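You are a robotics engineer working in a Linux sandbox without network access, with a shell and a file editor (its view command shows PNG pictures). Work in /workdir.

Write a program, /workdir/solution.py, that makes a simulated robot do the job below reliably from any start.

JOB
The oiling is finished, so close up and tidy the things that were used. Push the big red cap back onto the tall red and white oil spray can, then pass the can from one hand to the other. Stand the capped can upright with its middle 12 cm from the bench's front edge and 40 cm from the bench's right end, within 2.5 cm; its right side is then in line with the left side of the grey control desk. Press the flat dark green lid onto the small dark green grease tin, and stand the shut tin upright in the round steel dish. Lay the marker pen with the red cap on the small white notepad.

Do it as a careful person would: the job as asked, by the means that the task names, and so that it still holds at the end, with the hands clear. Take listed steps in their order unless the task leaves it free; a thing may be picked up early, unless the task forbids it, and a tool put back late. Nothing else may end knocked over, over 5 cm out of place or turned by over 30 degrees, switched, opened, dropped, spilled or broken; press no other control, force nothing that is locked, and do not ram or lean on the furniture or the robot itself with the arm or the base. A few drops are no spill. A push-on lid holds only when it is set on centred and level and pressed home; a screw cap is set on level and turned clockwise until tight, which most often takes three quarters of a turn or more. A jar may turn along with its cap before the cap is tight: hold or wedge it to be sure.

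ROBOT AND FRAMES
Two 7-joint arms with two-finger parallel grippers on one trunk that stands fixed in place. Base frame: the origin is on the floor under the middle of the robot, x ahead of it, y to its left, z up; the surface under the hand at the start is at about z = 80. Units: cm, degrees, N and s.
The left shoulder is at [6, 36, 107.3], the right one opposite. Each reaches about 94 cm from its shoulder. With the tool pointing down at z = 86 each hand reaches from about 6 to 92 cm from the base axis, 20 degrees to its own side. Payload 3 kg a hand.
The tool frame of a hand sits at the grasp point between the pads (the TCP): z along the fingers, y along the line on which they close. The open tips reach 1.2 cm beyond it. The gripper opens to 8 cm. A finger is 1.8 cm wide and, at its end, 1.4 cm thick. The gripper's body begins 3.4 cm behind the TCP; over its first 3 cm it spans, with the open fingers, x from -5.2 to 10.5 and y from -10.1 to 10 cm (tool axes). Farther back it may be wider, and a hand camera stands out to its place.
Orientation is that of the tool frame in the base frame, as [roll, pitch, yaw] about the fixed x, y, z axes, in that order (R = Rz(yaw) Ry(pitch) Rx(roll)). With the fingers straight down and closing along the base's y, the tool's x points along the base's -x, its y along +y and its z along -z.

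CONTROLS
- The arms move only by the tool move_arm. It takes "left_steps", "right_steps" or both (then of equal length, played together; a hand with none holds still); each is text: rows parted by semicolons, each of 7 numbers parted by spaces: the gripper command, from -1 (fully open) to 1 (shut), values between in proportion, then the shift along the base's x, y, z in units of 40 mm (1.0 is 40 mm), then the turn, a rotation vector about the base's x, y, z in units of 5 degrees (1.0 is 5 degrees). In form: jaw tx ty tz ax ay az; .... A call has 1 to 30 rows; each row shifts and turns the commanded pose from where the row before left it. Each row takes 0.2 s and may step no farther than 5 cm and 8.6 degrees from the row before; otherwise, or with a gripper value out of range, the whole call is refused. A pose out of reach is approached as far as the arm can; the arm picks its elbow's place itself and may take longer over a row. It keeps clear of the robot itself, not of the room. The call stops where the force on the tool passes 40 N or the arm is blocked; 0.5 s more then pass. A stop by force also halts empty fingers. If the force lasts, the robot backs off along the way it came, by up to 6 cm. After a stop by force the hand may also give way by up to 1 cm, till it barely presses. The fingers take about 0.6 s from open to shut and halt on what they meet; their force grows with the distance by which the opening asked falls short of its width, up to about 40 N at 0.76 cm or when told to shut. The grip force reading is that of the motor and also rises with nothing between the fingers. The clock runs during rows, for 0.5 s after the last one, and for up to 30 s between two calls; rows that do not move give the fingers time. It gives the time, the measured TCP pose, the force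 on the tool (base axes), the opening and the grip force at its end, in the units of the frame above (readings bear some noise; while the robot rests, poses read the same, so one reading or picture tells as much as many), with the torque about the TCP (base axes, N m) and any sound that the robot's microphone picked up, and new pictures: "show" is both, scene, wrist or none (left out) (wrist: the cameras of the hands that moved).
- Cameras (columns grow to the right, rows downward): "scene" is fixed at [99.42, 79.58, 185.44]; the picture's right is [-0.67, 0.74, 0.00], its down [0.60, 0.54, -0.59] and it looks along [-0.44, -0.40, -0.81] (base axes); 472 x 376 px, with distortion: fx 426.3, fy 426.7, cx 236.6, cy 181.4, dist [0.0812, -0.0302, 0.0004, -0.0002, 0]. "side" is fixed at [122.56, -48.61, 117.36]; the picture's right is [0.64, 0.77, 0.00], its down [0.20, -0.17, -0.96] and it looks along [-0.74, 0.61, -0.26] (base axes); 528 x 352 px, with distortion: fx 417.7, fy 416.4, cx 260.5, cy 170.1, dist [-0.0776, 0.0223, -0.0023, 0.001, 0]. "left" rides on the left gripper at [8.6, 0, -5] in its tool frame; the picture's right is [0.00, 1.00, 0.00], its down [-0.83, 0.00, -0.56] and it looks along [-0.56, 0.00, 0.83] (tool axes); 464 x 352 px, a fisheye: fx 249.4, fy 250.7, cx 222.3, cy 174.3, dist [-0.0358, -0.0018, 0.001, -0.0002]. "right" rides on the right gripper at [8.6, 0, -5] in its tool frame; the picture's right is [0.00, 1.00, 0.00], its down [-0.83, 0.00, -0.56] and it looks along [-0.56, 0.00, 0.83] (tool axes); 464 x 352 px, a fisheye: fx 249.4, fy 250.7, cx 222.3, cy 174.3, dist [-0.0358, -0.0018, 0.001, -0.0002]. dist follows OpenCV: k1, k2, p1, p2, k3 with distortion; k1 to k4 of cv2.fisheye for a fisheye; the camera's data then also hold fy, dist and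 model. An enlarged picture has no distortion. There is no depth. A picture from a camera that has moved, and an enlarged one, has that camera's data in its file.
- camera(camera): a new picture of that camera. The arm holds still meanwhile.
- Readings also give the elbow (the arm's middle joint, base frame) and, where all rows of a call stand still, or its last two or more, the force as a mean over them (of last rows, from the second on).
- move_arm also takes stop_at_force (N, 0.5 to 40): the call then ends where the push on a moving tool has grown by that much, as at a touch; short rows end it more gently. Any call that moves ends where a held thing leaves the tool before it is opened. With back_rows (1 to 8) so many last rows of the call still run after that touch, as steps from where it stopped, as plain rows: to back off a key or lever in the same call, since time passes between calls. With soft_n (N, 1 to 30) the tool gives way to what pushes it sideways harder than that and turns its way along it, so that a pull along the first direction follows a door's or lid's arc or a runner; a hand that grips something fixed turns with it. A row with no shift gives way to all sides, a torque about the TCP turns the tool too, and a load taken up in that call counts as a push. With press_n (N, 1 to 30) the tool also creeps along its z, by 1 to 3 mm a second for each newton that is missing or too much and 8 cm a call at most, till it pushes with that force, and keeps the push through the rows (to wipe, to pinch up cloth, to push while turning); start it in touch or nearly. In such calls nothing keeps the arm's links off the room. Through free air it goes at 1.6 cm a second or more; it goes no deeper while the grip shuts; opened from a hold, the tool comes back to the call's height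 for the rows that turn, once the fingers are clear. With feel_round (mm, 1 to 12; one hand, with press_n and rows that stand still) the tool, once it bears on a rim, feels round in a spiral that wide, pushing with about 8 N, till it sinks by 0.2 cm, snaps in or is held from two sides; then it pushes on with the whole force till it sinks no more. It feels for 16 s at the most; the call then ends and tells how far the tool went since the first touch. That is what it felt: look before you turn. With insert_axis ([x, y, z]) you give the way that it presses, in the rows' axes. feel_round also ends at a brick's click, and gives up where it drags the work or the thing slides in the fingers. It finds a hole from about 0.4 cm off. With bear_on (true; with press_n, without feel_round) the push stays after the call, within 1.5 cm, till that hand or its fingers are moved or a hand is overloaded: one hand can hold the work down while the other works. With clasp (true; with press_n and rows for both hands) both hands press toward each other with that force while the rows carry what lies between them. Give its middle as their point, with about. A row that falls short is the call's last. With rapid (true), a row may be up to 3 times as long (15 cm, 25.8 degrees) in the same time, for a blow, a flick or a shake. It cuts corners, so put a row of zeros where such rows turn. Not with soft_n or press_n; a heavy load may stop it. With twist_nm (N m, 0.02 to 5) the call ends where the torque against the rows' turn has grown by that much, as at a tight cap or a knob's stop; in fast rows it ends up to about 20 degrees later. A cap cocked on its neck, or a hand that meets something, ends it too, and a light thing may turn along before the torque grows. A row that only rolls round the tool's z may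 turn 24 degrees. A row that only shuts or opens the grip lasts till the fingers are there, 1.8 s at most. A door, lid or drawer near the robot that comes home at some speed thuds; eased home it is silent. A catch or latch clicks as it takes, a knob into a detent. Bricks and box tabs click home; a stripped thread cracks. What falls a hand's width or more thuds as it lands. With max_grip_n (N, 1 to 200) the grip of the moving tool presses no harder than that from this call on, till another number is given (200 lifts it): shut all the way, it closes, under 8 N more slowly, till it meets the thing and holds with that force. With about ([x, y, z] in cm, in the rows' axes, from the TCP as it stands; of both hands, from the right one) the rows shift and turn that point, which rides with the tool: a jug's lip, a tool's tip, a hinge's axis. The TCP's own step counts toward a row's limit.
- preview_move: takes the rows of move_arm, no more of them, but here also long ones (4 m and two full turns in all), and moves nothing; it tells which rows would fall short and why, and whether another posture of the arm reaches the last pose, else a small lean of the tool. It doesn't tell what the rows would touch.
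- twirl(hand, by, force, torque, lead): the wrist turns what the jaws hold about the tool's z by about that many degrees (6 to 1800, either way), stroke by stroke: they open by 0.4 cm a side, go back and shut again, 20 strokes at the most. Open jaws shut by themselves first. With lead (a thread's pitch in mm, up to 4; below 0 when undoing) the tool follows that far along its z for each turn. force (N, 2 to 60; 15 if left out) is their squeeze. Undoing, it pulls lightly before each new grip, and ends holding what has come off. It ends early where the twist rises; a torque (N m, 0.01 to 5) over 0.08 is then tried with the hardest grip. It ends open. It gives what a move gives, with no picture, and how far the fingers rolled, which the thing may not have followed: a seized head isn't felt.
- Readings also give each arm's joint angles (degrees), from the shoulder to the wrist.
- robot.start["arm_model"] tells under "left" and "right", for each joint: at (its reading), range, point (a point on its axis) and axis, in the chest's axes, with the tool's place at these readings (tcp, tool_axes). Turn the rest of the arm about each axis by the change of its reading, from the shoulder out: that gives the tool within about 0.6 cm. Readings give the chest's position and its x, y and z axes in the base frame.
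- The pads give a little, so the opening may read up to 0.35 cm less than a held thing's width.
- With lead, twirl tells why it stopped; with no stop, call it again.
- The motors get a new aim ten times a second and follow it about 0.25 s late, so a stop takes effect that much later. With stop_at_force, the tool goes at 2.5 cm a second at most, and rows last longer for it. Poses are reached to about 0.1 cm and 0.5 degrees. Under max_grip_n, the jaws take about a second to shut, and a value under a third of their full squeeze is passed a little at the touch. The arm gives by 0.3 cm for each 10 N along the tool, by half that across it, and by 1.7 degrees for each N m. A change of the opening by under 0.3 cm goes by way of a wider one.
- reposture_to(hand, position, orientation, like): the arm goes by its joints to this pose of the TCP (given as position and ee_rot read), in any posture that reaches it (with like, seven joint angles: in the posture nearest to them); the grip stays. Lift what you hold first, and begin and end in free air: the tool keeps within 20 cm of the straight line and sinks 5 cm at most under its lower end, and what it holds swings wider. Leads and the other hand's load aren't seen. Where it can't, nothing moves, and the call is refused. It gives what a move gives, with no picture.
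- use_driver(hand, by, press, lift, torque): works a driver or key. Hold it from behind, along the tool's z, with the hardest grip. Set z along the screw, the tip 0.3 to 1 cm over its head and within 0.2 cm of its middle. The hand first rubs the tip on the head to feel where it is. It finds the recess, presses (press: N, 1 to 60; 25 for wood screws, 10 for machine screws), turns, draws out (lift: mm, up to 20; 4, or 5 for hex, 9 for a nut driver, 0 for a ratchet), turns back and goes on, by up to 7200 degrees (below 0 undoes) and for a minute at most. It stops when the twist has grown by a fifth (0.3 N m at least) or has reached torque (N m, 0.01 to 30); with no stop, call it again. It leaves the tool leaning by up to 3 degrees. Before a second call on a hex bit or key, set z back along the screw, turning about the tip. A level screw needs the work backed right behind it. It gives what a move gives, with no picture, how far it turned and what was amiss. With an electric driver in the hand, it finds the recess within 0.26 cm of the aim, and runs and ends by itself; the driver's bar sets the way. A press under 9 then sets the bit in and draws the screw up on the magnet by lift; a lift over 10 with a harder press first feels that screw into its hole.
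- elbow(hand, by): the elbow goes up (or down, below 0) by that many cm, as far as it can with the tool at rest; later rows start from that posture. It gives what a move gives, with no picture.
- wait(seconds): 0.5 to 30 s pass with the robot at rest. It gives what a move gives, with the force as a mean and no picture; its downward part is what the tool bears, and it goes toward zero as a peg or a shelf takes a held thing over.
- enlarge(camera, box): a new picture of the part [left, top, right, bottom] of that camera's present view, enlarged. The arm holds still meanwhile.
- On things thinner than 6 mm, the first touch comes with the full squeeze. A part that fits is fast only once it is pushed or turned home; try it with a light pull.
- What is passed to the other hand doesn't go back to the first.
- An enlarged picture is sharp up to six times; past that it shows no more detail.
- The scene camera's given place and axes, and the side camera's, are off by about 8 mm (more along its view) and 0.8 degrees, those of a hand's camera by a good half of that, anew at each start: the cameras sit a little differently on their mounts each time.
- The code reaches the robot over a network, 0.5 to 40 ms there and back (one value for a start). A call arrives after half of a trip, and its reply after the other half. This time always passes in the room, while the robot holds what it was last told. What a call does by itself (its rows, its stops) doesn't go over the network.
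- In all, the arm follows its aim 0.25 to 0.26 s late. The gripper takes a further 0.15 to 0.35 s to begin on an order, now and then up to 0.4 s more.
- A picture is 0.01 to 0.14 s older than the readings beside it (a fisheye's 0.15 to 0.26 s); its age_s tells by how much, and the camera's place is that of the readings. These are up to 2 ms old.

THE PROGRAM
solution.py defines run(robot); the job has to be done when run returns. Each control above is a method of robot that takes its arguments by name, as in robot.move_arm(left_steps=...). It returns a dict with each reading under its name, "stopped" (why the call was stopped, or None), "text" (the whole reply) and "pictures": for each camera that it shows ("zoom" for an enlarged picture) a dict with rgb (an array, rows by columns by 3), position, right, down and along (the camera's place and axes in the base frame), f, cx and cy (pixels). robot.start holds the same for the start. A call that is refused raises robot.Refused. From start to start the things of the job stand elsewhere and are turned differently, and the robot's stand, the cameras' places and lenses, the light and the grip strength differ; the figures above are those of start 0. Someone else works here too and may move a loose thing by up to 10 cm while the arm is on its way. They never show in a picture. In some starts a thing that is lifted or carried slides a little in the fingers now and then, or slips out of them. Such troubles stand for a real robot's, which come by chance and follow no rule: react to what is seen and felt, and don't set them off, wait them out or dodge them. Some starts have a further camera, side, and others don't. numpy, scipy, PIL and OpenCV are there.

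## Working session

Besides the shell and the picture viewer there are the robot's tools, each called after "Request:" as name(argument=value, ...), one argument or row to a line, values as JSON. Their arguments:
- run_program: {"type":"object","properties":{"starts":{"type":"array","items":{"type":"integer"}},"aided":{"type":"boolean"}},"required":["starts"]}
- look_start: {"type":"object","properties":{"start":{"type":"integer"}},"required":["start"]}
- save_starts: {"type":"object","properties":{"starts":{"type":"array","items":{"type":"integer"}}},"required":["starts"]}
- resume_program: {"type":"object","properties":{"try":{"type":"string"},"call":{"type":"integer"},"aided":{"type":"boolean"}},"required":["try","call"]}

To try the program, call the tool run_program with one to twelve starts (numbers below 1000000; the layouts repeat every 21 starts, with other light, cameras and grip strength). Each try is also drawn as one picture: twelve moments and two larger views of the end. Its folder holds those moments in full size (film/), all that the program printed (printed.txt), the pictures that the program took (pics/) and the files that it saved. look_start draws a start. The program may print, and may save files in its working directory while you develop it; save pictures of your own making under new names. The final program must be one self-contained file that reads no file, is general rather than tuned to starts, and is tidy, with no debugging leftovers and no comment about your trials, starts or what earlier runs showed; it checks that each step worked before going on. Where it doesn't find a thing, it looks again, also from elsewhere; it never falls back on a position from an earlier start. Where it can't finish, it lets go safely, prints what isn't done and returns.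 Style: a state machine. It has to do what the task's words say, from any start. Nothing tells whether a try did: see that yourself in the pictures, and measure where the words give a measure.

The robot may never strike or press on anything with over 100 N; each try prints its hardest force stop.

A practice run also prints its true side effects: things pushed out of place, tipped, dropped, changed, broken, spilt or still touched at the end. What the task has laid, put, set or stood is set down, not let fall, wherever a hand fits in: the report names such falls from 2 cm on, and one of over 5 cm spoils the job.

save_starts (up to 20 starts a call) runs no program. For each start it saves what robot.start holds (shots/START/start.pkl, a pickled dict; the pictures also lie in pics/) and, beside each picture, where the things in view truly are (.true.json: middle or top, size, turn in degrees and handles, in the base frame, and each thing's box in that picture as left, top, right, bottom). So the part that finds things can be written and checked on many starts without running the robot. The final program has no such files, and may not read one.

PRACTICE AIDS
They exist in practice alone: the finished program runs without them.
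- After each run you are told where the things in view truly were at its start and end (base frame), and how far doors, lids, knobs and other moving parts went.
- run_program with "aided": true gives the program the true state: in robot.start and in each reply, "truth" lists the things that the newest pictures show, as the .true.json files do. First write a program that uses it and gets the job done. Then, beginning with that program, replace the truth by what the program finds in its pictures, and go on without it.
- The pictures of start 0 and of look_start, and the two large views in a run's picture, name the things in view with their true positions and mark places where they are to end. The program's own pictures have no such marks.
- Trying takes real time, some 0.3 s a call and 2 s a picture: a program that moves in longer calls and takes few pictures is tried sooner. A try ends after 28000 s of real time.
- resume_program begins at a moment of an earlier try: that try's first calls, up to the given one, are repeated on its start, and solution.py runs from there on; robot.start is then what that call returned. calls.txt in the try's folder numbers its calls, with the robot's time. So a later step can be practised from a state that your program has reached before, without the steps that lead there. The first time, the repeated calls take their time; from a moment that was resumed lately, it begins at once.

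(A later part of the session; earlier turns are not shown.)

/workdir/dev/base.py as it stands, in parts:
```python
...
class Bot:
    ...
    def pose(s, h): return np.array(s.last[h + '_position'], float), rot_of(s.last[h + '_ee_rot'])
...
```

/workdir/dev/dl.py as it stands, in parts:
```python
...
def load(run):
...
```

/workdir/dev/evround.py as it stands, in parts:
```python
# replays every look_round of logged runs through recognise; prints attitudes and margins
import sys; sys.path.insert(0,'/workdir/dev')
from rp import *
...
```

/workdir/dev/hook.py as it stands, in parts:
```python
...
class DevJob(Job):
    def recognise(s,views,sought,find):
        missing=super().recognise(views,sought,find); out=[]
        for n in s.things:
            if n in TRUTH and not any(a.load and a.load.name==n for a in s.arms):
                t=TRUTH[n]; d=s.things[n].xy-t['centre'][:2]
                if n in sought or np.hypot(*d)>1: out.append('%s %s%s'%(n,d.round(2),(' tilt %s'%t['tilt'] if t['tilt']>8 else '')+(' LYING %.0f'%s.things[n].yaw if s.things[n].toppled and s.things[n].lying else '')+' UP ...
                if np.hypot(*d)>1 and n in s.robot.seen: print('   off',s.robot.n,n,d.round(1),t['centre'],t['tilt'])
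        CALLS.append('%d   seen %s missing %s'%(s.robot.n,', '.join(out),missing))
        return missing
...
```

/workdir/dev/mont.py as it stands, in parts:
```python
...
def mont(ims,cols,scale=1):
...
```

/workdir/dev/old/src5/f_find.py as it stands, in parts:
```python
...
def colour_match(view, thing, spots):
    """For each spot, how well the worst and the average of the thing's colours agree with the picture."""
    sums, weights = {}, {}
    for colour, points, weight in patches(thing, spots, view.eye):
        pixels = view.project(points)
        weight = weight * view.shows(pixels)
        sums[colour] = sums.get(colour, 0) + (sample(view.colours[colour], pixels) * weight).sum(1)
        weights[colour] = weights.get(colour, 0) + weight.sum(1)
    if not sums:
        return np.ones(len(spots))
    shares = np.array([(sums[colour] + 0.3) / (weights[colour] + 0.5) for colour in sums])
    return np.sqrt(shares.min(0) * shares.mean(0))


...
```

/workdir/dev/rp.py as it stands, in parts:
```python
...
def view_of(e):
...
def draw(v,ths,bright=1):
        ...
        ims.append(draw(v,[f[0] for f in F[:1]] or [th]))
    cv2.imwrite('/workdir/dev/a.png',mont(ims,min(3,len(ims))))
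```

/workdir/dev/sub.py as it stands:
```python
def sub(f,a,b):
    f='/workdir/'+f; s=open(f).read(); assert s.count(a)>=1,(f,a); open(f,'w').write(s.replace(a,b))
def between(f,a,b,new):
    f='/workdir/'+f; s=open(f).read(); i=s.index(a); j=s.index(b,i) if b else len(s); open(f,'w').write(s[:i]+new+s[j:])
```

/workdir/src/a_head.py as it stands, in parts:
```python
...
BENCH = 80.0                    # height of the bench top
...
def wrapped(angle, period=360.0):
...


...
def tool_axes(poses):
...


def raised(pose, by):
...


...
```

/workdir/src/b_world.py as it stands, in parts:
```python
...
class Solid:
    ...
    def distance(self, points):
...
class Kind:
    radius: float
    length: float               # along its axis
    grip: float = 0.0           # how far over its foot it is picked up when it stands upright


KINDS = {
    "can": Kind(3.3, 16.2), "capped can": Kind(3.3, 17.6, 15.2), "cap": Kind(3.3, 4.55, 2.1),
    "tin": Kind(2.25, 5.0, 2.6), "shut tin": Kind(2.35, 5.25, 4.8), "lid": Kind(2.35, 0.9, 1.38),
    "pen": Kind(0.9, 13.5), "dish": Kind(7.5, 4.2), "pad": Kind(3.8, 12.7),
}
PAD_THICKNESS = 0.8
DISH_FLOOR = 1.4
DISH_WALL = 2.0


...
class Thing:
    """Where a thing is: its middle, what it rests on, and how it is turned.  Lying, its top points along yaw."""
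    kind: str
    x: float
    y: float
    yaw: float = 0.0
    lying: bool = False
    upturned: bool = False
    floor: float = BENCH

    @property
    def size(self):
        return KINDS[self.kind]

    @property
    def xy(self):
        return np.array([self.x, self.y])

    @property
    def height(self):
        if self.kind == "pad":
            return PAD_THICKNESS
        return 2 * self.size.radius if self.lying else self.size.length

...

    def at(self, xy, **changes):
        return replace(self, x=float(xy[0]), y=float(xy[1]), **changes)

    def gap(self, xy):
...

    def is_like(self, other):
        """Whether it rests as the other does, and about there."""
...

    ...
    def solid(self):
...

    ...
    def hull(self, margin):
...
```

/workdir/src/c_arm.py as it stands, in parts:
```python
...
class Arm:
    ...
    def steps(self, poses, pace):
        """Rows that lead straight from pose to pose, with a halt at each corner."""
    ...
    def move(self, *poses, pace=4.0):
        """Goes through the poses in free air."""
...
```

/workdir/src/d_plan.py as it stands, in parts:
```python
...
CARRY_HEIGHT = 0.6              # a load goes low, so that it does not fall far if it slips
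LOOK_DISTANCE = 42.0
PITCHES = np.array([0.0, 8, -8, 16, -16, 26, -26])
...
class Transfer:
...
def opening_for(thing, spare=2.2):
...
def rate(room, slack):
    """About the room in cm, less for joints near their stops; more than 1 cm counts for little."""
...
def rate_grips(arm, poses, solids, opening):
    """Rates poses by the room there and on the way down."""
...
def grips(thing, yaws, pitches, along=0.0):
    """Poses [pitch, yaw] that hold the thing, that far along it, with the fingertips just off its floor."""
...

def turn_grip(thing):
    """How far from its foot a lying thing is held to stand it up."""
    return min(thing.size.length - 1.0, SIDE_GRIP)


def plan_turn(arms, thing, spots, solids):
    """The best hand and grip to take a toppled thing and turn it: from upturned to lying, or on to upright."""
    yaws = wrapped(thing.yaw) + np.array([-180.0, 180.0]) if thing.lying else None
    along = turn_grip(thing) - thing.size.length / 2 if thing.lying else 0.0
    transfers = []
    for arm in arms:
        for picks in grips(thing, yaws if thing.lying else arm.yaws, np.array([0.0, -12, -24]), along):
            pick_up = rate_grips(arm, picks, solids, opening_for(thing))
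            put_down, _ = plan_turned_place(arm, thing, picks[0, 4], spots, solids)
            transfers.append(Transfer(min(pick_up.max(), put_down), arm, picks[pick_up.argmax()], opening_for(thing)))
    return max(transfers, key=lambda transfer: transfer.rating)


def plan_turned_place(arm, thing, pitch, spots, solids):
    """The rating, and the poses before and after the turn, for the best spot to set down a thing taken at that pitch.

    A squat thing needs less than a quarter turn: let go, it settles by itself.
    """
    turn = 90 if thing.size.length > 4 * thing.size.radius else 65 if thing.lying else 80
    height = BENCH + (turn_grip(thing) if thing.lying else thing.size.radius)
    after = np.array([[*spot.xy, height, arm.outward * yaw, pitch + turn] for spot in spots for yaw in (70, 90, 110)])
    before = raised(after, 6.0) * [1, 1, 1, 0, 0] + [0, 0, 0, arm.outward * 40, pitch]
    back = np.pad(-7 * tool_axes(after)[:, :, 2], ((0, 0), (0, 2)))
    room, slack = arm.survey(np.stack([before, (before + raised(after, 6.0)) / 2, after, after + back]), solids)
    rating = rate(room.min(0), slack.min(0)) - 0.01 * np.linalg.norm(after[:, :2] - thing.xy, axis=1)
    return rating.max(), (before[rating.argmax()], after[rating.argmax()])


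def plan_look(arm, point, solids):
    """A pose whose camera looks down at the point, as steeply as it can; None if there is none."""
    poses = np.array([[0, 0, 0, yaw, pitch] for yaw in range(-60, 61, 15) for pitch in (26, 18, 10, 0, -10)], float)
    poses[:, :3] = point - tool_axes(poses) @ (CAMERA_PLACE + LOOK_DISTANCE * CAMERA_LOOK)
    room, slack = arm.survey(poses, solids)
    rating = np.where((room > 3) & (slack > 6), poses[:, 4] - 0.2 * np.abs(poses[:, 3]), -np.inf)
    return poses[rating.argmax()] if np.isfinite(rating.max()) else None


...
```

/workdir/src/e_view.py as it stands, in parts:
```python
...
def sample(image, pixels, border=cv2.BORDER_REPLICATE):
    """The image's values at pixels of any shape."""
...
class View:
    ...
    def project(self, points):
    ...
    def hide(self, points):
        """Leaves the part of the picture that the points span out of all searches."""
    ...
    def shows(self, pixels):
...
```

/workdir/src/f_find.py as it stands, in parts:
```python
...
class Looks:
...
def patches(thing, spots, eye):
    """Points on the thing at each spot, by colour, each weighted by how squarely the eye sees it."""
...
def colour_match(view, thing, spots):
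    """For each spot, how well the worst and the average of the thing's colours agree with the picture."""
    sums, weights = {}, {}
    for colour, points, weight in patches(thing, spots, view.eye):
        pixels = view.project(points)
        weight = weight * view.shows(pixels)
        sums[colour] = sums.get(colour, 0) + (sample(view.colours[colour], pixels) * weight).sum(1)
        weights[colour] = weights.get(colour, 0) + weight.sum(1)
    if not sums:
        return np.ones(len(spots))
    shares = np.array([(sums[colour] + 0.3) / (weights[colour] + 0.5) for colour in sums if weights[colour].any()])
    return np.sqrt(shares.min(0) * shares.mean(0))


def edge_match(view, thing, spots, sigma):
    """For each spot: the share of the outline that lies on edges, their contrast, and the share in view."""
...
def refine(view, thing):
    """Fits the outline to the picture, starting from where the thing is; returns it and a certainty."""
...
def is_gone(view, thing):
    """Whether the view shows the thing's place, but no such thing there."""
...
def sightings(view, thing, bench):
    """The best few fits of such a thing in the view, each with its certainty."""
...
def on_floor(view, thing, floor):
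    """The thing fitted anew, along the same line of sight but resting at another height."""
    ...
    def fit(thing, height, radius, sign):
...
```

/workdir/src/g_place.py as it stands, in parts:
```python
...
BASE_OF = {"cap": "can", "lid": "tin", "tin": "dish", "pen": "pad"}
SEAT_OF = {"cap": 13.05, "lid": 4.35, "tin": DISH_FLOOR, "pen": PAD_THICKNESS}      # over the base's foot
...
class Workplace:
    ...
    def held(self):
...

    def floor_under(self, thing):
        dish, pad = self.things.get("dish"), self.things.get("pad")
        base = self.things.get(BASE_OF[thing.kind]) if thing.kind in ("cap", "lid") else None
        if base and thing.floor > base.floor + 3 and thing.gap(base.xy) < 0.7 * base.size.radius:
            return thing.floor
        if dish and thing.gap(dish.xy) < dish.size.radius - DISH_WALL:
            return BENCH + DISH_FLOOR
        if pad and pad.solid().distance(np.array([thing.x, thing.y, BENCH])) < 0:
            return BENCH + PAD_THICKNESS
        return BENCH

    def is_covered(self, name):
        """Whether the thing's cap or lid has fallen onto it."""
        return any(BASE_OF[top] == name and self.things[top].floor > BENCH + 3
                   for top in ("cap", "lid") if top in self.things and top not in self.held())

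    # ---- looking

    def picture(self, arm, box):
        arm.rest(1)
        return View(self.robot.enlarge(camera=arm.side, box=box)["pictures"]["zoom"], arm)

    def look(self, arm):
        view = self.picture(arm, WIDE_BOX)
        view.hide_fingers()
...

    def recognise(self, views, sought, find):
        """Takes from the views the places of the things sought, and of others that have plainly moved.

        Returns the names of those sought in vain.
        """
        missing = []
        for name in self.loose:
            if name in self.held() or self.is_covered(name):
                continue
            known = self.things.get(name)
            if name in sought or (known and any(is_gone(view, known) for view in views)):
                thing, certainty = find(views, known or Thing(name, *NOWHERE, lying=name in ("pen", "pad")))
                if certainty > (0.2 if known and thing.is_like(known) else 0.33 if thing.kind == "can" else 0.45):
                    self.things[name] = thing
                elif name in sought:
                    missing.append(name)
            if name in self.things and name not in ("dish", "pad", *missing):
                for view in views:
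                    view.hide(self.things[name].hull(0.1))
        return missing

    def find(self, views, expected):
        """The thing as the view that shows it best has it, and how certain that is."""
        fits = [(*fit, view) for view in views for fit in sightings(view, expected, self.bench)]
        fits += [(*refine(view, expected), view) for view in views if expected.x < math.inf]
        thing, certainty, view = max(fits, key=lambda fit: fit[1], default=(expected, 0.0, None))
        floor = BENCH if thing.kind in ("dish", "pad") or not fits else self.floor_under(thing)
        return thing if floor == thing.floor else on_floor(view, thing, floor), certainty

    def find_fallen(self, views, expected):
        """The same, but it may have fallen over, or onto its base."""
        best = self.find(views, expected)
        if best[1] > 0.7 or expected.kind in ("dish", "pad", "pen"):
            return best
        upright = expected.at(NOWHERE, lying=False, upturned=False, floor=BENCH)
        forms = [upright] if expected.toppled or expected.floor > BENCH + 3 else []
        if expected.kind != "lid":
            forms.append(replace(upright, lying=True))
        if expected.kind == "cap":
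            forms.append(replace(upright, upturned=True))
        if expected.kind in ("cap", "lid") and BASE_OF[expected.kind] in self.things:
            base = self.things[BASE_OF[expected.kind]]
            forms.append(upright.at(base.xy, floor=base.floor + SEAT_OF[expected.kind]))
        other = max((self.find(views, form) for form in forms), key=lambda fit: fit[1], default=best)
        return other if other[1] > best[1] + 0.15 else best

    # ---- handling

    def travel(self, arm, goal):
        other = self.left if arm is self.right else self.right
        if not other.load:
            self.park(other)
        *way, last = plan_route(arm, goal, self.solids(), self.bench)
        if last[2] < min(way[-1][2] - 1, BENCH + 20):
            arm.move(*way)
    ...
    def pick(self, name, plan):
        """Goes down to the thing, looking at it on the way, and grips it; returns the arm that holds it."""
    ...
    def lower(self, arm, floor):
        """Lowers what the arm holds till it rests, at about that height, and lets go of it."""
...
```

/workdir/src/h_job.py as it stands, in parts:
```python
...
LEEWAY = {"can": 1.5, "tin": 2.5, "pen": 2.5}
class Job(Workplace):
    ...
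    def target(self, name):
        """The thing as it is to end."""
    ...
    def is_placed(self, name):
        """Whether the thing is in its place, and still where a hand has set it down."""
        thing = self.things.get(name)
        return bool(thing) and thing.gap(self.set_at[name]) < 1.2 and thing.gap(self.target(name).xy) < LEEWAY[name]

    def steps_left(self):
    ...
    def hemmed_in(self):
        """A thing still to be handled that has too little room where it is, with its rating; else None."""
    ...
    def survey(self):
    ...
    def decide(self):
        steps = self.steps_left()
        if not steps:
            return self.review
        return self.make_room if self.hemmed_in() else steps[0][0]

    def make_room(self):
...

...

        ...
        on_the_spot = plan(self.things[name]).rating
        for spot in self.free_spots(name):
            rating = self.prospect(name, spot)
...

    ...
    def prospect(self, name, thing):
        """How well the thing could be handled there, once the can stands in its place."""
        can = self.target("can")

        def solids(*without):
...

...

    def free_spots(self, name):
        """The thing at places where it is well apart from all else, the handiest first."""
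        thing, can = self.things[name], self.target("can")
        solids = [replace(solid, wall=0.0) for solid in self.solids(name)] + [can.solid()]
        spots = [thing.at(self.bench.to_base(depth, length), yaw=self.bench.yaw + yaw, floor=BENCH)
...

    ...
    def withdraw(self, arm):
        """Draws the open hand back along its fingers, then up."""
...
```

```bash
cd /workdir && cat > /tmp/e6.py <<'EOF'
import sys; sys.path.insert(0,'/workdir/dev')
from sub import *
sub('src/f_find.py','''        pixels = view.project(points)
        weight = weight * view.shows(pixels)
        sums[colour] = sums.get(colour, 0) + (sample(view.colours[colour], pixels) * weight).sum(1)
        weights[colour] = weights.get(colour, 0) + weight.sum(1)
''','''        if weight.any():
            pixels = view.project(points)
            weight = weight * view.shows(pixels)
            sums[colour] = sums.get(colour, 0) + (sample(view.colours[colour], pixels) * weight).sum(1)
            weights[colour] = weights.get(colour, 0) + weight.sum(1)
''')
sub('src/f_find.py',' for colour in sums if weights[colour].any()])',' for colour in sums])')
EOF
python3 /tmp/e6.py; timeout 570 python3 dev/evround.py no '024*'
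```

```text
024_start0:15 18s miss [] 
024_start0:46 14s miss [] 
024_start0:100 21s miss ['cap'] 
024_start0:119 22s miss ['cap'] 
024_start0:138 20s miss ['cap'] 
024_start0:155 24s miss ['cap'] 
024_start0:173 19s miss ['cap'] 
024_start0:189 19s miss ['cap'] 
024_start1:15 14s miss [] 
024_start1:63 22s miss []
     cap d0.3 lying 0 up 1 floor 80.0 yaw 0 | true [67.3, 35.6, 82.3] tilt 180 yaw -177.0 [(False, False, 80, 0.15), (True, False, 80, 0.76), (False, True, 80, 0.94), (False, False, 93, 0.07)] 
024_start1:116 23s miss []
     cap d0.2 lying 0 up 1 floor 80.0 yaw 0 | true [67.4, 35.7, 82.3] tilt 180 yaw -177.0 [(False, False, 80, 0.15), (True, False, 80, 0.78), (False, True, 80, 0.94), (False, False, 93, 0.08)] 
024_start1:170 22s miss []
     cap d0.2 lying 0 up 1 floor 80.0 yaw 0 | true [67.4, 35.6, 82.3] tilt 180 yaw -177.0 [(False, False, 80, 0.15), (True, False, 80, 0.75), (False, True, 80, 0.94), (False, False, 93, 0.08)] 
024_start1:223 23s miss []
     cap d0.2 lying 0 up 1 floor 80.0 yaw 0 | true [67.3, 35.8, 82.3] tilt 180 yaw -176.0 [(False, False, 80, 0.15), (True, False, 80, 0.77), (False, True, 80, 0.94), (False, False, 93, 0.11)] 
024_start1:276 26s miss [] 
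024_start1:328 23s miss [] 
024_start1:381 23s miss []
     cap d0.2 lying 0 up 1 floor 80.0 yaw 0 | true [67.4, 35.7, 82.3] tilt 180 yaw -176.0 [(False, False, 80, 0.15), (True, False, 80, 0.77), (False, True, 80, 0.94), (False, False, 93, 0.12)] 
024_start1:432 22s miss [] 
024_start1:486 20s miss [] 
024_start1:539 24s miss []
     cap d0.2 lying 0 up 1 floor 80.0 yaw 0 | true [67.4, 35.7, 82.3] tilt 180 yaw -176.0 [(False, False, 80, 0.15), (True, False, 80, 0.77), (False, True, 80, 0.94), (False, False, 93, 0.07)] 
024_start1:590 11s miss []
     cap d0.2 lying 0 up 1 floor 80.0 yaw 0 | true [67.3, 35.9, 82.3] tilt 180 yaw -176.0 [(False, False, 80, 0.15), (True, False, 80, 0.81), (False, True, 80, 0.94), (False, False, 93, 0.09)] 
024_start1:641 20s miss []
     cap d0.2 lying 0 up 1 floor 80.0 yaw 0 | true [67.3, 35.9, 82.3] tilt 180 yaw -177.0 [(False, False, 80, 0.18), (True, False, 80, 0.76), (False, True, 80, 0.94), (False, False, 93, 0.09)] 
024_start1:696 14s miss []
     cap d0.2 lying 0 up 1 floor 80.0 yaw 0 | true [67.3, 35.9, 82.3] tilt 180 yaw -176.0 [(False, False, 80, 0.15), (True, False, 80, 0.81), (False, True, 80, 0.94), (False, False, 93, 0.1)] 
024_start10:15 14s miss [] 
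024_start10:62 17s miss []
     cap d0.2 lying 0 up 1 floor 80.0 yaw 0 | true [71.3, 43.1, 82.3] tilt 180 yaw 60.0 [(False, False, 80, 0.15), (True, False, 80, 0.81), (False, True, 80, 0.94), (False, False, 93, 0.08)] 
024_start10:116 23s miss []
     cap d0.2 lying 0 up 1 floor 80.0 yaw 0 | true [71.1, 43.1, 82.3] tilt 180 yaw 60.0 [(False, False, 80, 0.14), (True, False, 80, 0.77), (False, True, 80, 0.93), (False, False, 93, 0.09)] 
024_start10:169 17s miss [] 
024_start10:223 20s miss []
     cap d0.2 lying 0 up 1 floor 80.0 yaw 0 | true [71.3, 42.9, 82.3] tilt 180 yaw 31.0 [(False, False, 80, 0.17), (True, False, 80, 0.79), (False, True, 80, 0.94), (False, False, 93, 0.07)] 
024_start10:280 18s miss []
     cap d0.2 lying 0 up 1 floor 80.0 yaw 0 | true [71.2, 42.9, 82.3] tilt 180 yaw 30.0 [(False, False, 80, 0.17), (True, False, 80, 0.79), (False, True, 80, 0.94), (False, False, 93, 0.08)] 
024_start10:333 23s miss []
     cap d0.2 lying 0 up 1 floor 80.0 yaw 0 | true [71.4, 42.8, 82.3] tilt 180 yaw 30.0 [(False, False, 80, 0.14), (True, False, 80, 0.78), (False, True, 80, 0.94), (False, False, 93, 0.12)] 
024_start10:388 21s miss [] 
024_start10:440 17s miss []
     cap d0.2 lying 0 up 1 floor 80.0 yaw 0 | true [71.5, 43.0, 82.3] tilt 180 yaw -29.0 [(False, False, 80, 0.18), (True, False, 80, 0.8), (False, True, 80, 0.94), (False, False, 93, 0.06)] 
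024_start10:494 22s miss []
     cap d0.2 lying 0 up 1 floor 80.0 yaw 0 | true [71.6, 43.1, 82.3] tilt 180 yaw -29.0 [(False, False, 80, 0.19), (True, False, 80, 0.77), (False, True, 80, 0.93), (False, False, 93, 0.14)] 
024_start10:548 18s miss []
     cap d0.1 lying 0 up 1 floor 80.0 yaw 0 | true [71.6, 43.1, 82.3] tilt 180 yaw -29.0 [(False, False, 80, 0.16), (True, False, 80, 0.77), (False, True, 80, 0.94), (False, False, 93, 0.14)] 
024_start10:602 18s miss [] 
024_start10:659 24s miss []
     cap d0.2 lying 0 up 1 floor 80.0 yaw 0 | true [71.6, 42.9, 82.3] tilt 180 yaw -13.0 [(False, False, 80, 0.32), (True, False, 80, 0.77), (False, True, 80, 0.93), (False, False, 93, 0.06)] 
024_start10:712 20s miss [] 
024_start11:18 18s miss [] 
024_start11:51 16s miss [] 
024_start11:86 10s miss [] 
024_start11:119 9s miss []
     cap d0.4 lying 0 up 0 floor 93.0 yaw 0 | true [76.2, 23.0, 95.4] tilt 0 yaw -89.0 [(False, False, 80, 0.48), (True, False, 80, 0.62), (False, True, 80, 0.28), (False, False, 93, 0.71)] 
024_start11:143 18s miss []
     cap d0.4 lying 0 up 0 floor 93.0 yaw 0 | true [76.2, 23.0, 95.4] tilt 0 yaw -89.0 [(False, False, 80, 0.48), (True, False, 80, 0.6), (False, True, 80, 0.25), (False, False, 93, 0.71)]
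     can d1.2 lying 0 up 0 floor 80.0 yaw 0 | true [76.2, 23.0, 88.1] tilt 0 yaw -90.0 [] 
024_start11:181 20s miss []
     cap d0.2 lying 0 up 0 floor 93.0 yaw 0 | true [76.3, 23.0, 95.3] tilt 0 yaw -89.0 [(False, False, 80, 0.56), (True, False, 80, 0.55), (False, True, 80, 0.29), (False, False, 93, 0.74)] 
024_start11:213 13s miss []
     cap d0.2 lying 0 up 0 floor 93.0 yaw 0 | true [76.3, 23.0, 95.3] tilt 0 yaw -89.0 [(False, False, 80, 0.57), (True, False, 80, 0.62), (False, True, 80, 0.31), (False, False, 93, 0.74)] 
024_start11:246 13s miss []
     cap d0.2 lying 0 up 0 floor 93.0 yaw 0 | true [76.3, 23.0, 95.3] tilt 0 yaw -89.0 [(False, False, 80, 0.55), (True, False, 80, 0.63), (False, True, 80, 0.3), (False, False, 93, 0.74)] 
024_start11:275 8s miss []
     cap d0.3 lying 0 up 0 floor 93.0 yaw 0 | true [76.2, 23.0, 95.3] tilt 0 yaw -89.0 [(False, False, 80, 0.57), (True, False, 80, 0.63), (False, True, 80, 0.29), (False, False, 93, 0.74)] 
024_start11:309 23s miss []
     cap d12.5 lying 0 up 0 floor 80.0 yaw 0 | true [76.2, 23.0, 95.3] tilt 0 yaw -90.0 [(False, False, 80, 0.57), (True, False, 80, 0.58), (False, True, 80, 0.27), (False, False, 93, 0.69)] 
024_start11:342 18s miss []
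     cap d0.3 lying 0 up 0 floor 93.0 yaw 0 | true [76.2, 23.0, 95.3] tilt 0 yaw -89.0 [(False, False, 80, 0.52), (True, False, 80, 0.63), (False, True, 80, 0.28), (False, False, 93, 0.73)] 
024_start11:374 25s miss []
     cap d12.7 lying 0 up 0 floor 80.0 yaw 0 | true [76.2, 23.0, 95.3] tilt 0 yaw -90.0 [(False, False, 80, 0.57), (True, False, 80, 0.64), (False, True, 80, 0.29), (False, False, 93, 0.71)] 
024_start11:404 18s miss []
     cap d0.3 lying 0 up 0 floor 93.0 yaw 0 | true [76.2, 23.0, 95.3] tilt 0 yaw -90.0 [(False, False, 80, 0.58), (True, False, 80, 0.63), (False, True, 80, 0.32), (False, False, 93, 0.75)] 
024_start11:434 16s miss []
     cap d0.3 lying 0 up 0 floor 93.0 yaw 0 | true [76.2, 23.0, 95.3] tilt 0 yaw -90.0 [(False, False, 80, 0.5), (True, False, 80, 0.63), (False, True, 80, 0.3), (False, False, 93, 0.7)] 
024_start4:15 14s miss [] 
024_start4:46 11s miss [] 
024_start4:101 9s miss [] 
024_start4:169 18s miss []
     can d1.3 lying 1 up 0 floor 80.0 yaw 245 | true [71.4, -5.9, 83.3] tilt 90 yaw 154.0 [(False, False, 80, 0.1), (True, False, 80, 0.8)] 
024_start4:185 17s miss []
     can d1.0 lying 1 up 0 floor 80.0 yaw 244 | true [71.4, -5.9, 83.3] tilt 90 yaw 154.0 [(False, False, 80, 0.09), (True, False, 80, 0.82)] 
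024_start4:201 11s miss []
     can d1.3 lying 1 up 0 floor 80.0 yaw 245 | true [71.4, -5.9, 83.3] tilt 90 yaw 154.0 [(False, False, 80, 0.1), (True, False, 80, 0.81)] 
024_start4:215 20s miss []
     can d0.8 lying 1 up 0 floor 80.0 yaw 246 | true [71.4, -5.9, 83.3] tilt 90 yaw 154.0 [(False, False, 80, 0.07), (True, False, 80, 0.75)] 
024_start4:231 16s miss []
     can d1.3 lying 1 up 0 floor 80.0 yaw 245 | true [71.4, -5.9, 83.3] tilt 90 yaw 154.0 [(False, False, 80, 0.1), (True, False, 80, 0.79)] 
024_start4:245 17s miss []
     can d0.9 lying 1 up 0 floor 80.0 yaw 245 | true [71.4, -5.9, 83.3] tilt 90 yaw 154.0 [(False, False, 80, 0.05), (True, False, 80, 0.76)] 
024_start5:15 18s miss [] 
024_start5:47 18s miss [] 
024_start5:76 15s miss [] 
024_start5:141 15s miss ['can']
     can d16.3 lying 0 up 0 floor 80.0 yaw 0 | true [80.5, 9.8, 85.1] tilt 77 yaw 65.0 [(False, False, 80, 0.09), (True, False, 80, 0.17)] 
024_start5:155 10s miss ['can']
     can d16.3 lying 0 up 0 floor 80.0 yaw 0 | true [80.5, 9.8, 85.1] tilt 77 yaw 65.0 [(False, False, 80, 0.1), (True, False, 80, 0.09)] 
024_start5:171 13s miss ['can']
     can d16.3 lying 0 up 0 floor 80.0 yaw 0 | true [80.5, 9.8, 85.1] tilt 77 yaw 65.0 [(False, False, 80, 0.1), (True, False, 80, 0.16)] 
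024_start5:185 15s miss ['can']
     can d16.3 lying 0 up 0 floor 80.0 yaw 0 | true [80.5, 9.8, 85.1] tilt 77 yaw 65.0 [(False, False, 80, 0.1), (True, False, 80, 0.12)] 
024_start5:203 14s miss ['can']
     can d16.3 lying 0 up 0 floor 80.0 yaw 0 | true [80.5, 9.8, 85.1] tilt 77 yaw 65.0 [(False, False, 80, 0.03), (True, False, 80, 0.16)] 
024_start5:217 7s miss ['can']
     can d16.3 lying 0 up 0 floor 80.0 yaw 0 | true [80.5, 9.8, 85.1] tilt 77 yaw 65.0 [(False, False, 80, 0.09), (True, False, 80, 0.11)] 
024_start6:16 15s miss [] 
024_start6:48 11s miss [] 
024_start6:79 13s miss [] 
024_start6:144 7s miss [] 
024_start6:208 9s miss [] 
024_start6:272 6s miss [] 
024_start6:323 4s miss [] 
024_start6:357 4s miss [] 
024_start9:17 12s miss [] 
024_start9:51 8s miss [] 
024_start9:106 7s miss [] 
024_start9:174 9s miss ['can']
     can d1.6 lying 0 up 0 floor 80.0 yaw 0 | true [75.3, 24.7, 88.1] tilt 0 yaw -81.0 [(False, False, 80, 0.45), (True, False, 80, 0.15)] 
024_start9:191 11s miss [] 
024_start9:284 9s miss [] 
024_start9:332 5s miss [] 
024_start9:380 4s miss [] 
```

```bash
cd /workdir && cat > /tmp/e7.py <<'EOF'
import sys; sys.path.insert(0,'/workdir/dev')
from sub import *
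between('src/g_place.py','    def floor_under','    # ---- looking','''    def floor_under(self, thing):
        dish, pad = self.things.get("dish"), self.things.get("pad")
        if thing.kind in ("dish", "pad") or thing.perched:
            return thing.floor
        if dish and thing.gap(dish.xy) < dish.size.radius - DISH_WALL:
            return BENCH + DISH_FLOOR
        if pad and pad.solid().distance(np.array([thing.x, thing.y, BENCH])) < 0:
            return BENCH + PAD_THICKNESS
        return BENCH

    def is_out_of_sight(self, name):
        """Whether the thing is in a hand, or under its cap or lid that has fallen onto it."""
        covered = [BASE_OF[top] for top, thing in self.things.items() if thing.perched and top not in self.held()]
        return name in self.held() + covered

''')
between('src/g_place.py','    def recognise','    # ---- handling','''    def recognise(self, views, sought, find):
        """Takes from the views the places of the things sought, and of others that have plainly moved.

        Returns the names of those sought in vain.
        """
        missing = []
        for name in self.loose:
            if self.is_out_of_sight(name):
                continue
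            known = self.things.get(name)
            if name in sought or (known and any(is_gone(view, known) for view in views)):
                thing, certainty = find(views, known or Thing(name, 0.0, 0.0, lying=name in ("pen", "pad")))
                if certainty > (0.2 if known and thing.is_like(known) else 0.33 if name == "can" else 0.45):
                    self.things[name] = thing
                elif name in sought:
                    missing.append(name)
            if name in self.things and name not in ("dish", "pad", *missing):
                for view in views:
                    view.hide(self.things[name].hull(0.1))
        return missing

    def find(self, views, expected):
        """The thing as the view that shows it best has it, and how certain that is."""
        fits = [(*refine(view, expected), view) for view in views]
        fits += [(*fit, view) for view in views if not expected.perched for fit in sightings(view, expected, self.bench)]
        thing, certainty, view = max(fits, key=lambda fit: fit[1], default=(expected, 0.0, None))
        floor = self.floor_under(thing)
        return on_floor(view, thing, floor) if view and floor != thing.floor else thing, certainty

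    def find_fallen(self, views, expected):
        """The same, but it may have fallen onto its base, or fallen over."""
        kind, upright = expected.kind, replace(expected, lying=False, upturned=False, floor=BENCH)
        if kind in ("cap", "lid") and BASE_OF[kind] in self.things:
            base = self.things[BASE_OF[kind]]
            perched = self.find(views, upright.at(base.xy, floor=base.floor + SEAT_OF[kind]))
            if perched[1] > 0.5:
                return perched
        best = self.find(views, upright if expected.perched or expected.toppled else expected)
        if best[1] > 0.7 or kind in ("dish", "pad", "pen", "lid"):
            return best
        forms = [replace(upright, lying=True)] + [replace(upright, upturned=True)] * (kind == "cap")
        toppled = max((self.find(views, form) for form in forms), key=lambda fit: fit[1])
        return toppled if toppled[1] > max(best[1] + 0.2, 0.5) else best

''')
sub('src/b_world.py','''    def at(self, xy''','''    @property
    def perched(self):
        """Whether it is a cap or lid that rests on its base."""
        return self.kind in ("cap", "lid") and self.floor > BENCH + 3

    def at(self, xy''')
between('src/d_plan.py','def turn_grip','def plan_look','''def plan_turn(arms, thing, spots, solids):
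    """The best hand and grip to take a toppled thing and turn it over."""
    along = thing.size.turn_grip - thing.size.length / 2 if thing.lying else 0.0
    pitches = np.array([0.0, -12, -24] if thing.size.squat else [0.0])
    transfers = []
    for arm in arms:
        yaws = wrapped(thing.yaw) + np.array([-180.0, 180.0]) if thing.lying else arm.yaws
        for picks in grips(thing, yaws, pitches, along):
            pick_up = rate_grips(arm, picks, solids, opening_for(thing))
            put_down, _, _ = plan_turned_place(arm, thing, picks[0, 4], spots, solids)
            transfers.append(Transfer(min(pick_up.max(), put_down), arm, picks[pick_up.argmax()], opening_for(thing)))
    return max(transfers, key=lambda transfer: transfer.rating)


def plan_turned_place(arm, thing, pitch, spots, solids):
    """The rating, and the poses before and after the turn, for the best spot to set down a thing taken at that pitch.

    A squat thing needs less than a quarter turn: let go, it settles by itself.
    """
    turn = 90 if not thing.size.squat else 65 if thing.lying else 80
    height = BENCH + (thing.size.turn_grip if thing.lying else thing.size.radius)
    after = np.array([[*spot.xy, height, arm.outward * yaw, pitch + turn] for spot in spots for yaw in (70, 90, 110)])
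    before = raised(after, TURN_HEIGHT) * [1, 1, 1, 0, 0] + [0, 0, 0, arm.outward * 40, pitch]
    back = np.pad(-7 * tool_axes(after)[:, :, 2], ((0, 0), (0, 2)))
    room, slack = arm.survey(np.stack([before, (before + raised(after, TURN_HEIGHT)) / 2, after, after + back]), solids)
    rating = rate(room.min(0), slack.min(0)) - 0.01 * np.linalg.norm(after[:, :2] - thing.xy, axis=1)
    return rating.max(), before[rating.argmax()], after[rating.argmax()]


''')
sub('src/d_plan.py','LOOK_DISTANCE =','TURN_HEIGHT = 4.0               # how far over the bench a toppled thing is turned\nLOOK_DISTANCE =')
sub('src/b_world.py','''when it stands upright

''','''when it stands upright

    @property
    def squat(self):
        return self.length < 4 * self.radius

    @property
    def turn_grip(self):
        """How far from its foot it is held to be stood up."""
        return self.length - 1.0 if self.squat else 9.5

''')
sub('src/h_job.py','''        return bool(thing) and thing.gap(self.set_at[name]) < 1.2 and thing.gap(self.target(name).xy) < LEEWAY[name]
''','''        return (thing is not None and not thing.toppled and thing.gap(self.set_at[name]) < 1.2
                and thing.gap(self.target(name).xy) < LEEWAY[name])
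''')
sub('src/h_job.py','''        return self.make_room if self.hemmed_in() else steps[0][0]
''','''        if any(thing.toppled for thing in self.things.values()):
            return self.turn_over
        return self.make_room if self.hemmed_in() else steps[0][0]

    def turn_over(self):
        """Turns a thing that has toppled: from upturned to lying, or from lying to upright."""
        name = next(name for name, thing in self.things.items() if thing.toppled)
        arms = [self.right] if name == "can" and self.passed else self.arms
        spots = self.free_spots(name, replace(self.things[name], lying=False))[:80:2]
        arm = self.pick(name, lambda: plan_turn(arms, self.things[name], spots, self.solids(name)))
        thing = arm.load.thing
        _, before, after = plan_turned_place(arm, thing, arm.pose[4], spots, self.solids())
        self.travel(arm, before)
        arm.move(raised(after, TURN_HEIGHT))
        turned = thing.at(after, yaw=after[3] + 180, lying=thing.upturned, upturned=False, floor=BENCH + 0.8)
        arm.load = replace(arm.load, thing=turned, pose=after)
        self.lower(arm, BENCH)
        self.withdraw(arm)
        self.patience -= 1
        return self.resume
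''')
sub('src/h_job.py','for spot in self.free_spots(name):','for spot in self.free_spots(name, self.things[name]):')
sub('src/h_job.py','''    def free_spots(self, name):''','''    def free_spots(self, name, thing):''')
sub('src/h_job.py','''        thing, can = self.things[name], self.target("can")
        solids = [replace''','''        can = self.target("can")
        solids = [replace''')
sub('dev/hook.py',"""' PERCHED'*(s.things[n].floor>83)""","""' PERCHED'*s.things[n].perched""")
EOF
python3 /tmp/e7.py; nproc; OMP_NUM_THREADS=1 OPENBLAS_NUM_THREADS=1 timeout 570 python3 dev/evround.py all '021*' '022*' '023*' '024_start11' | cut -c1-230
```

```text
2
021_start28:15 35s miss [] cap 0.93/0.46 can 0.45/0.51 tin 0.74/0.36
021_start28:180 21s miss [] capped can 0.78/0.20 shut tin 0.88/0.56
021_start44:15 29s miss [] cap 0.94/0.56 can 0.55/0.40 tin 0.92/0.37
021_start44:65 28s miss [] cap 0.95/0.51 can 0.51/0.40 tin 0.89/0.26
021_start44:129 33s miss [] capped can 0.61/0.28 tin 0.91/0.21
021_start44:251 19s miss [] capped can 0.78/0.20 shut tin 0.89/0.68
021_start45:15 36s miss [] cap 0.95/0.56 can 0.60/0.54 tin 0.80/0.38
021_start45:178 21s miss [] capped can 0.79/0.21 shut tin 0.86/0.64
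021_start49:15 32s miss [] cap 0.93/0.52 can 0.33/0.51 tin 0.75/0.39
021_start49:184 20s miss [] capped can 0.76/0.16 shut tin 0.87/0.66
021_start50:15 34s miss [] cap 0.95/0.55 can 0.56/0.28 tin 0.85/0.37
021_start50:184 22s miss [] capped can 0.82/0.17 shut tin 0.89/0.65
021_start7:15 39s miss [] cap 0.93/0.46 can 0.42/0.30 tin 0.77/0.39
021_start7:127 20s miss [] capped can 0.78/0.18 tin 0.77/0.44
021_start7:213 29s miss [] capped can 0.77/0.27 shut tin 0.90/0.73
022_start51:15 37s miss [] cap 0.94/0.58 can 0.55/0.35 tin 0.75/0.45
022_start51:183 22s miss [] capped can 0.81/0.16 shut tin 0.88/0.69
022_start52:15 45s miss [] cap 0.94/0.48 can 0.69/0.32 tin 0.92/0.39
022_start52:180 31s miss [] capped can 0.70/0.18 shut tin 0.96/0.67
022_start52:214 27s miss [] capped can 0.71/0.21 shut tin 0.96/0.69
022_start53:15 48s miss [] cap 0.95/0.62 can 0.59/0.33 tin 0.80/0.36
022_start53:197 24s miss [] capped can 0.76/0.20 shut tin 0.90/0.70
022_start54:15 49s miss [] cap 0.95/0.56 can 0.54/0.27 tin 0.91/0.44
022_start54:198 29s miss [] capped can 0.81/0.16 shut tin 0.88/0.70
022_start55:18 46s miss [] cap 0.95/0.55 can 0.49/0.40 tin 0.84/0.36
022_start55:190 26s miss [] capped can 0.84/0.21 shut tin 0.89/0.60
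022_start56:15 35s miss [] cap 0.94/0.55 can 0.64/0.49 tin 0.88/0.37
022_start56:201 20s miss [] capped can 0.81/0.19 shut tin 0.89/0.70
022_start57:15 41s miss [] cap 0.95/0.57 can 0.53/0.28 tin 0.79/0.32
022_start57:188 24s miss [] capped can 0.77/0.24 shut tin 0.96/0.59
022_start58:15 39s miss [] cap 0.94/0.61 can 0.55/0.25 tin 0.87/0.34
022_start58:63 27s miss [] cap 0.94/0.60 can 0.53/0.32 tin 0.88/0.53
022_start58:115 37s miss [] cap 0.94/0.62 can 0.52/0.34 tin 0.88/0.52
022_start58:264 20s miss []
     pen d1.1 lying 1 up 0 floor 80.8 yaw 187 | true [68.8, -20.7, 81.7] tilt 0 yaw -173.0 [(True, False, 81, 0.57)] capped can 0.77/0.31 shut tin 0.89/0.73
022_start59:15 41s miss [] cap 0.94/0.55 can 0.60/0.31 tin 0.77/0.43
022_start59:177 25s miss [] capped can 0.81/0.23 shut tin 0.88/0.66
022_start59:212 24s miss [] capped can 0.81/0.21 shut tin 0.89/0.74
022_start60:15 41s miss [] cap 0.94/0.62 can 0.51/0.27 tin 0.82/0.45
022_start60:64 37s miss [] cap 0.94/0.60 can 0.51/0.32 tin 0.84/0.44
022_start60:213 19s miss [] capped can 0.75/0.24 shut tin 0.87/0.68
022_start61:17 31s miss [] cap 0.90/0.46 can 0.44/0.33 tin 0.81/0.32
022_start61:136 18s miss [] capped can 0.83/0.19 tin 0.83/0.42
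022_start61:241 18s miss [] capped can 0.82/0.19 shut tin 0.85/0.69
022_start62:15 38s miss [] cap 0.95/0.57 can 0.45/0.39 tin 0.91/0.32
022_start62:115 20s miss [] capped can 0.77/0.21 tin 0.92/0.37
022_start62:202 21s miss [] capped can 0.75/0.14 shut tin 0.86/0.65
023_start64:15 35s miss [] cap 0.94/0.61 can 0.64/0.36 tin 0.87/0.32
023_start64:198 18s miss [] capped can 0.84/0.20 shut tin 0.87/0.60
023_start65:17 34s miss [] cap 0.94/0.57 can 0.50/0.38 tin 0.92/0.37
023_start65:206 22s miss [] capped can 0.78/0.19 shut tin 0.90/0.61
023_start66:15 33s miss [] cap 0.95/0.57 can 0.62/0.54 tin 0.83/0.36
023_start66:182 14s miss [] capped can 0.81/0.11 shut tin 0.86/0.69
023_start67:15 34s miss [] cap 0.94/0.57 can 0.63/0.49 tin 0.92/0.31
023_start67:183 19s miss [] capped can 0.81/0.17 shut tin 0.86/0.70
023_start68:15 31s miss [] cap 0.94/0.51 can 0.65/0.34 tin 0.79/0.43
023_start68:183 21s miss [] capped can 0.79/0.25 shut tin 0.87/0.63
023_start69:15 37s miss [] cap 0.95/0.58 can 0.60/0.48 tin 0.89/0.33
023_start69:193 21s miss [] capped can 0.78/0.26 shut tin 0.89/0.69
023_start70:17 35s miss [] cap 0.95/0.54 can 0.56/0.52 tin 0.76/0.42
023_start70:182 22s miss [] capped can 0.81/0.23 shut tin 0.91/0.77
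023_start71:15 33s miss [] cap 0.94/0.53 can 0.44/0.26 tin 0.82/0.32
023_start71:186 13s miss [] capped can 0.79/0.17 shut tin 0.88/0.74
023_start72:15 40s miss [] cap 0.93/0.45 can 0.58/0.39 tin 0.76/0.39
023_start72:179 19s miss [] capped can 0.75/0.23 shut tin 0.86/0.68
023_start73:15 24s miss [] cap 0.94/0.48 can 0.65/0.35 tin 0.93/0.38
023_start73:187 23s miss [] capped can 0.79/0.20 shut tin 0.96/0.60
023_start74:15 40s miss [] cap 0.94/0.59 can 0.59/0.34 tin 0.79/0.33
023_start74:197 19s miss [] capped can 0.97/0.21 shut tin 0.91/0.63
023_start83:17 28s miss [] cap 0.94/0.54 can 0.47/0.43 tin 0.91/0.31
023_start83:188 11s miss [] capped can 0.73/0.23 shut tin 0.89/0.67
```

```bash
cd /workdir && cat > dev/canfit.py <<'EOF'
import sys; sys.path.insert(0,'/workdir/dev')
from rp import *
ims=[]
for run in sys.argv[1:]:
    L=[e for e in load(run) if e['tag'].endswith('look_round')][:4]
    t={}; [t.update(e['truth']) for e in L]
    for e in L:
        v=view_of(e); th=Thing('can',*t['can']['centre'][:2]); r,c=refine(v,th); sp=np.array([[r.x,r.y,0]])
        sup,_,seen=edge_match(v,r,sp,.8)
        if seen[0]>0.3:
            print(run,e['n'],'cert %.2f sup %.2f col %.2f seen %.2f d %.2f'%(c,sup[0],colour_match(v,r,sp)[0],seen[0],r.gap(th.xy)),[(col,round(float((sample(v.colours[col],v.project(p))*w).sum()/(w.sum()+1e-9)),2),round(float(w.sum()),1)) for col,p,w in patches(r,sp,v.eye)])
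            ims.append(draw(v,[r]))
cv2.imwrite('/workdir/dev/a.png',mont(ims,3,0.8))
EOF
python3 dev/canfit.py 021_start49 021_start7 021_start28 022_start61 023_start71
```

```text
021_start49 22 cert 0.32 sup 0.50 col 0.63 seen 0.96 d 0.18 [('red band', 0.5, 1.3), ('pale', 1.0, 1.5), ('pale', 1.0, 1.6), ('pale', 1.0, 6.9)]
021_start49 25 cert 0.30 sup 0.65 col 0.92 seen 0.45 d 0.19 [('red band', 1.0, 1.8), ('pale', 1.0, 2.1), ('pale', 0.83, 2.3), ('pale', 0.49, 6.3)]
021_start7 22 cert 0.43 sup 0.57 col 0.75 seen 1.00 d 0.23 [('red band', 0.71, 1.3), ('pale', 1.0, 1.6), ('pale', 1.0, 1.7), ('pale', 1.0, 6.9)]
021_start7 25 cert 0.28 sup 0.69 col 0.91 seen 0.42 d 0.27 [('red band', 1.0, 1.8), ('pale', 1.0, 2.1), ('pale', 0.63, 2.3), ('pale', 0.49, 6.3)]
021_start28 22 cert 0.45 sup 0.55 col 0.82 seen 1.00 d 0.00 [('red band', 0.83, 1.3), ('pale', 1.0, 1.5), ('pale', 1.0, 1.7), ('pale', 1.0, 6.9)]
021_start28 25 cert 0.39 sup 0.76 col 0.92 seen 0.49 d 0.18 [('red band', 1.0, 1.8), ('pale', 1.0, 2.0), ('pale', 0.94, 2.2), ('pale', 0.65, 6.4)]
022_start61 20 cert 0.27 sup 0.66 col 0.94 seen 0.41 d 0.38 [('red band', 1.0, 2.8), ('pale', 1.0, 3.0), ('pale', 1.0, 3.2), ('pale', 0.63, 4.9)]
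022_start61 24 cert 0.42 sup 0.61 col 0.92 seen 0.63 d 0.28 [('red band', 1.0, 1.6), ('pale', 1.0, 1.8), ('pale', 1.0, 2.0), ('pale', 0.76, 6.6)]
022_start61 27 cert 0.46 sup 0.69 col 0.91 seen 0.62 d 0.14 [('red band', 0.97, 1.6), ('pale', 1.0, 1.9), ('pale', 1.0, 2.1), ('pale', 0.64, 6.5)]
023_start71 22 cert 0.48 sup 0.53 col 0.90 seen 1.00 d 0.36 [('red band', 0.97, 1.3), ('pale', 1.0, 1.5), ('pale', 1.0, 1.7), ('pale', 1.0, 6.9)]
023_start71 25 cert 0.39 sup 0.72 col 0.93 seen 0.51 d 0.47 [('red band', 1.0, 1.9), ('pale', 1.0, 2.2), ('pale', 1.0, 2.4), ('pale', 0.63, 6.1)]
```

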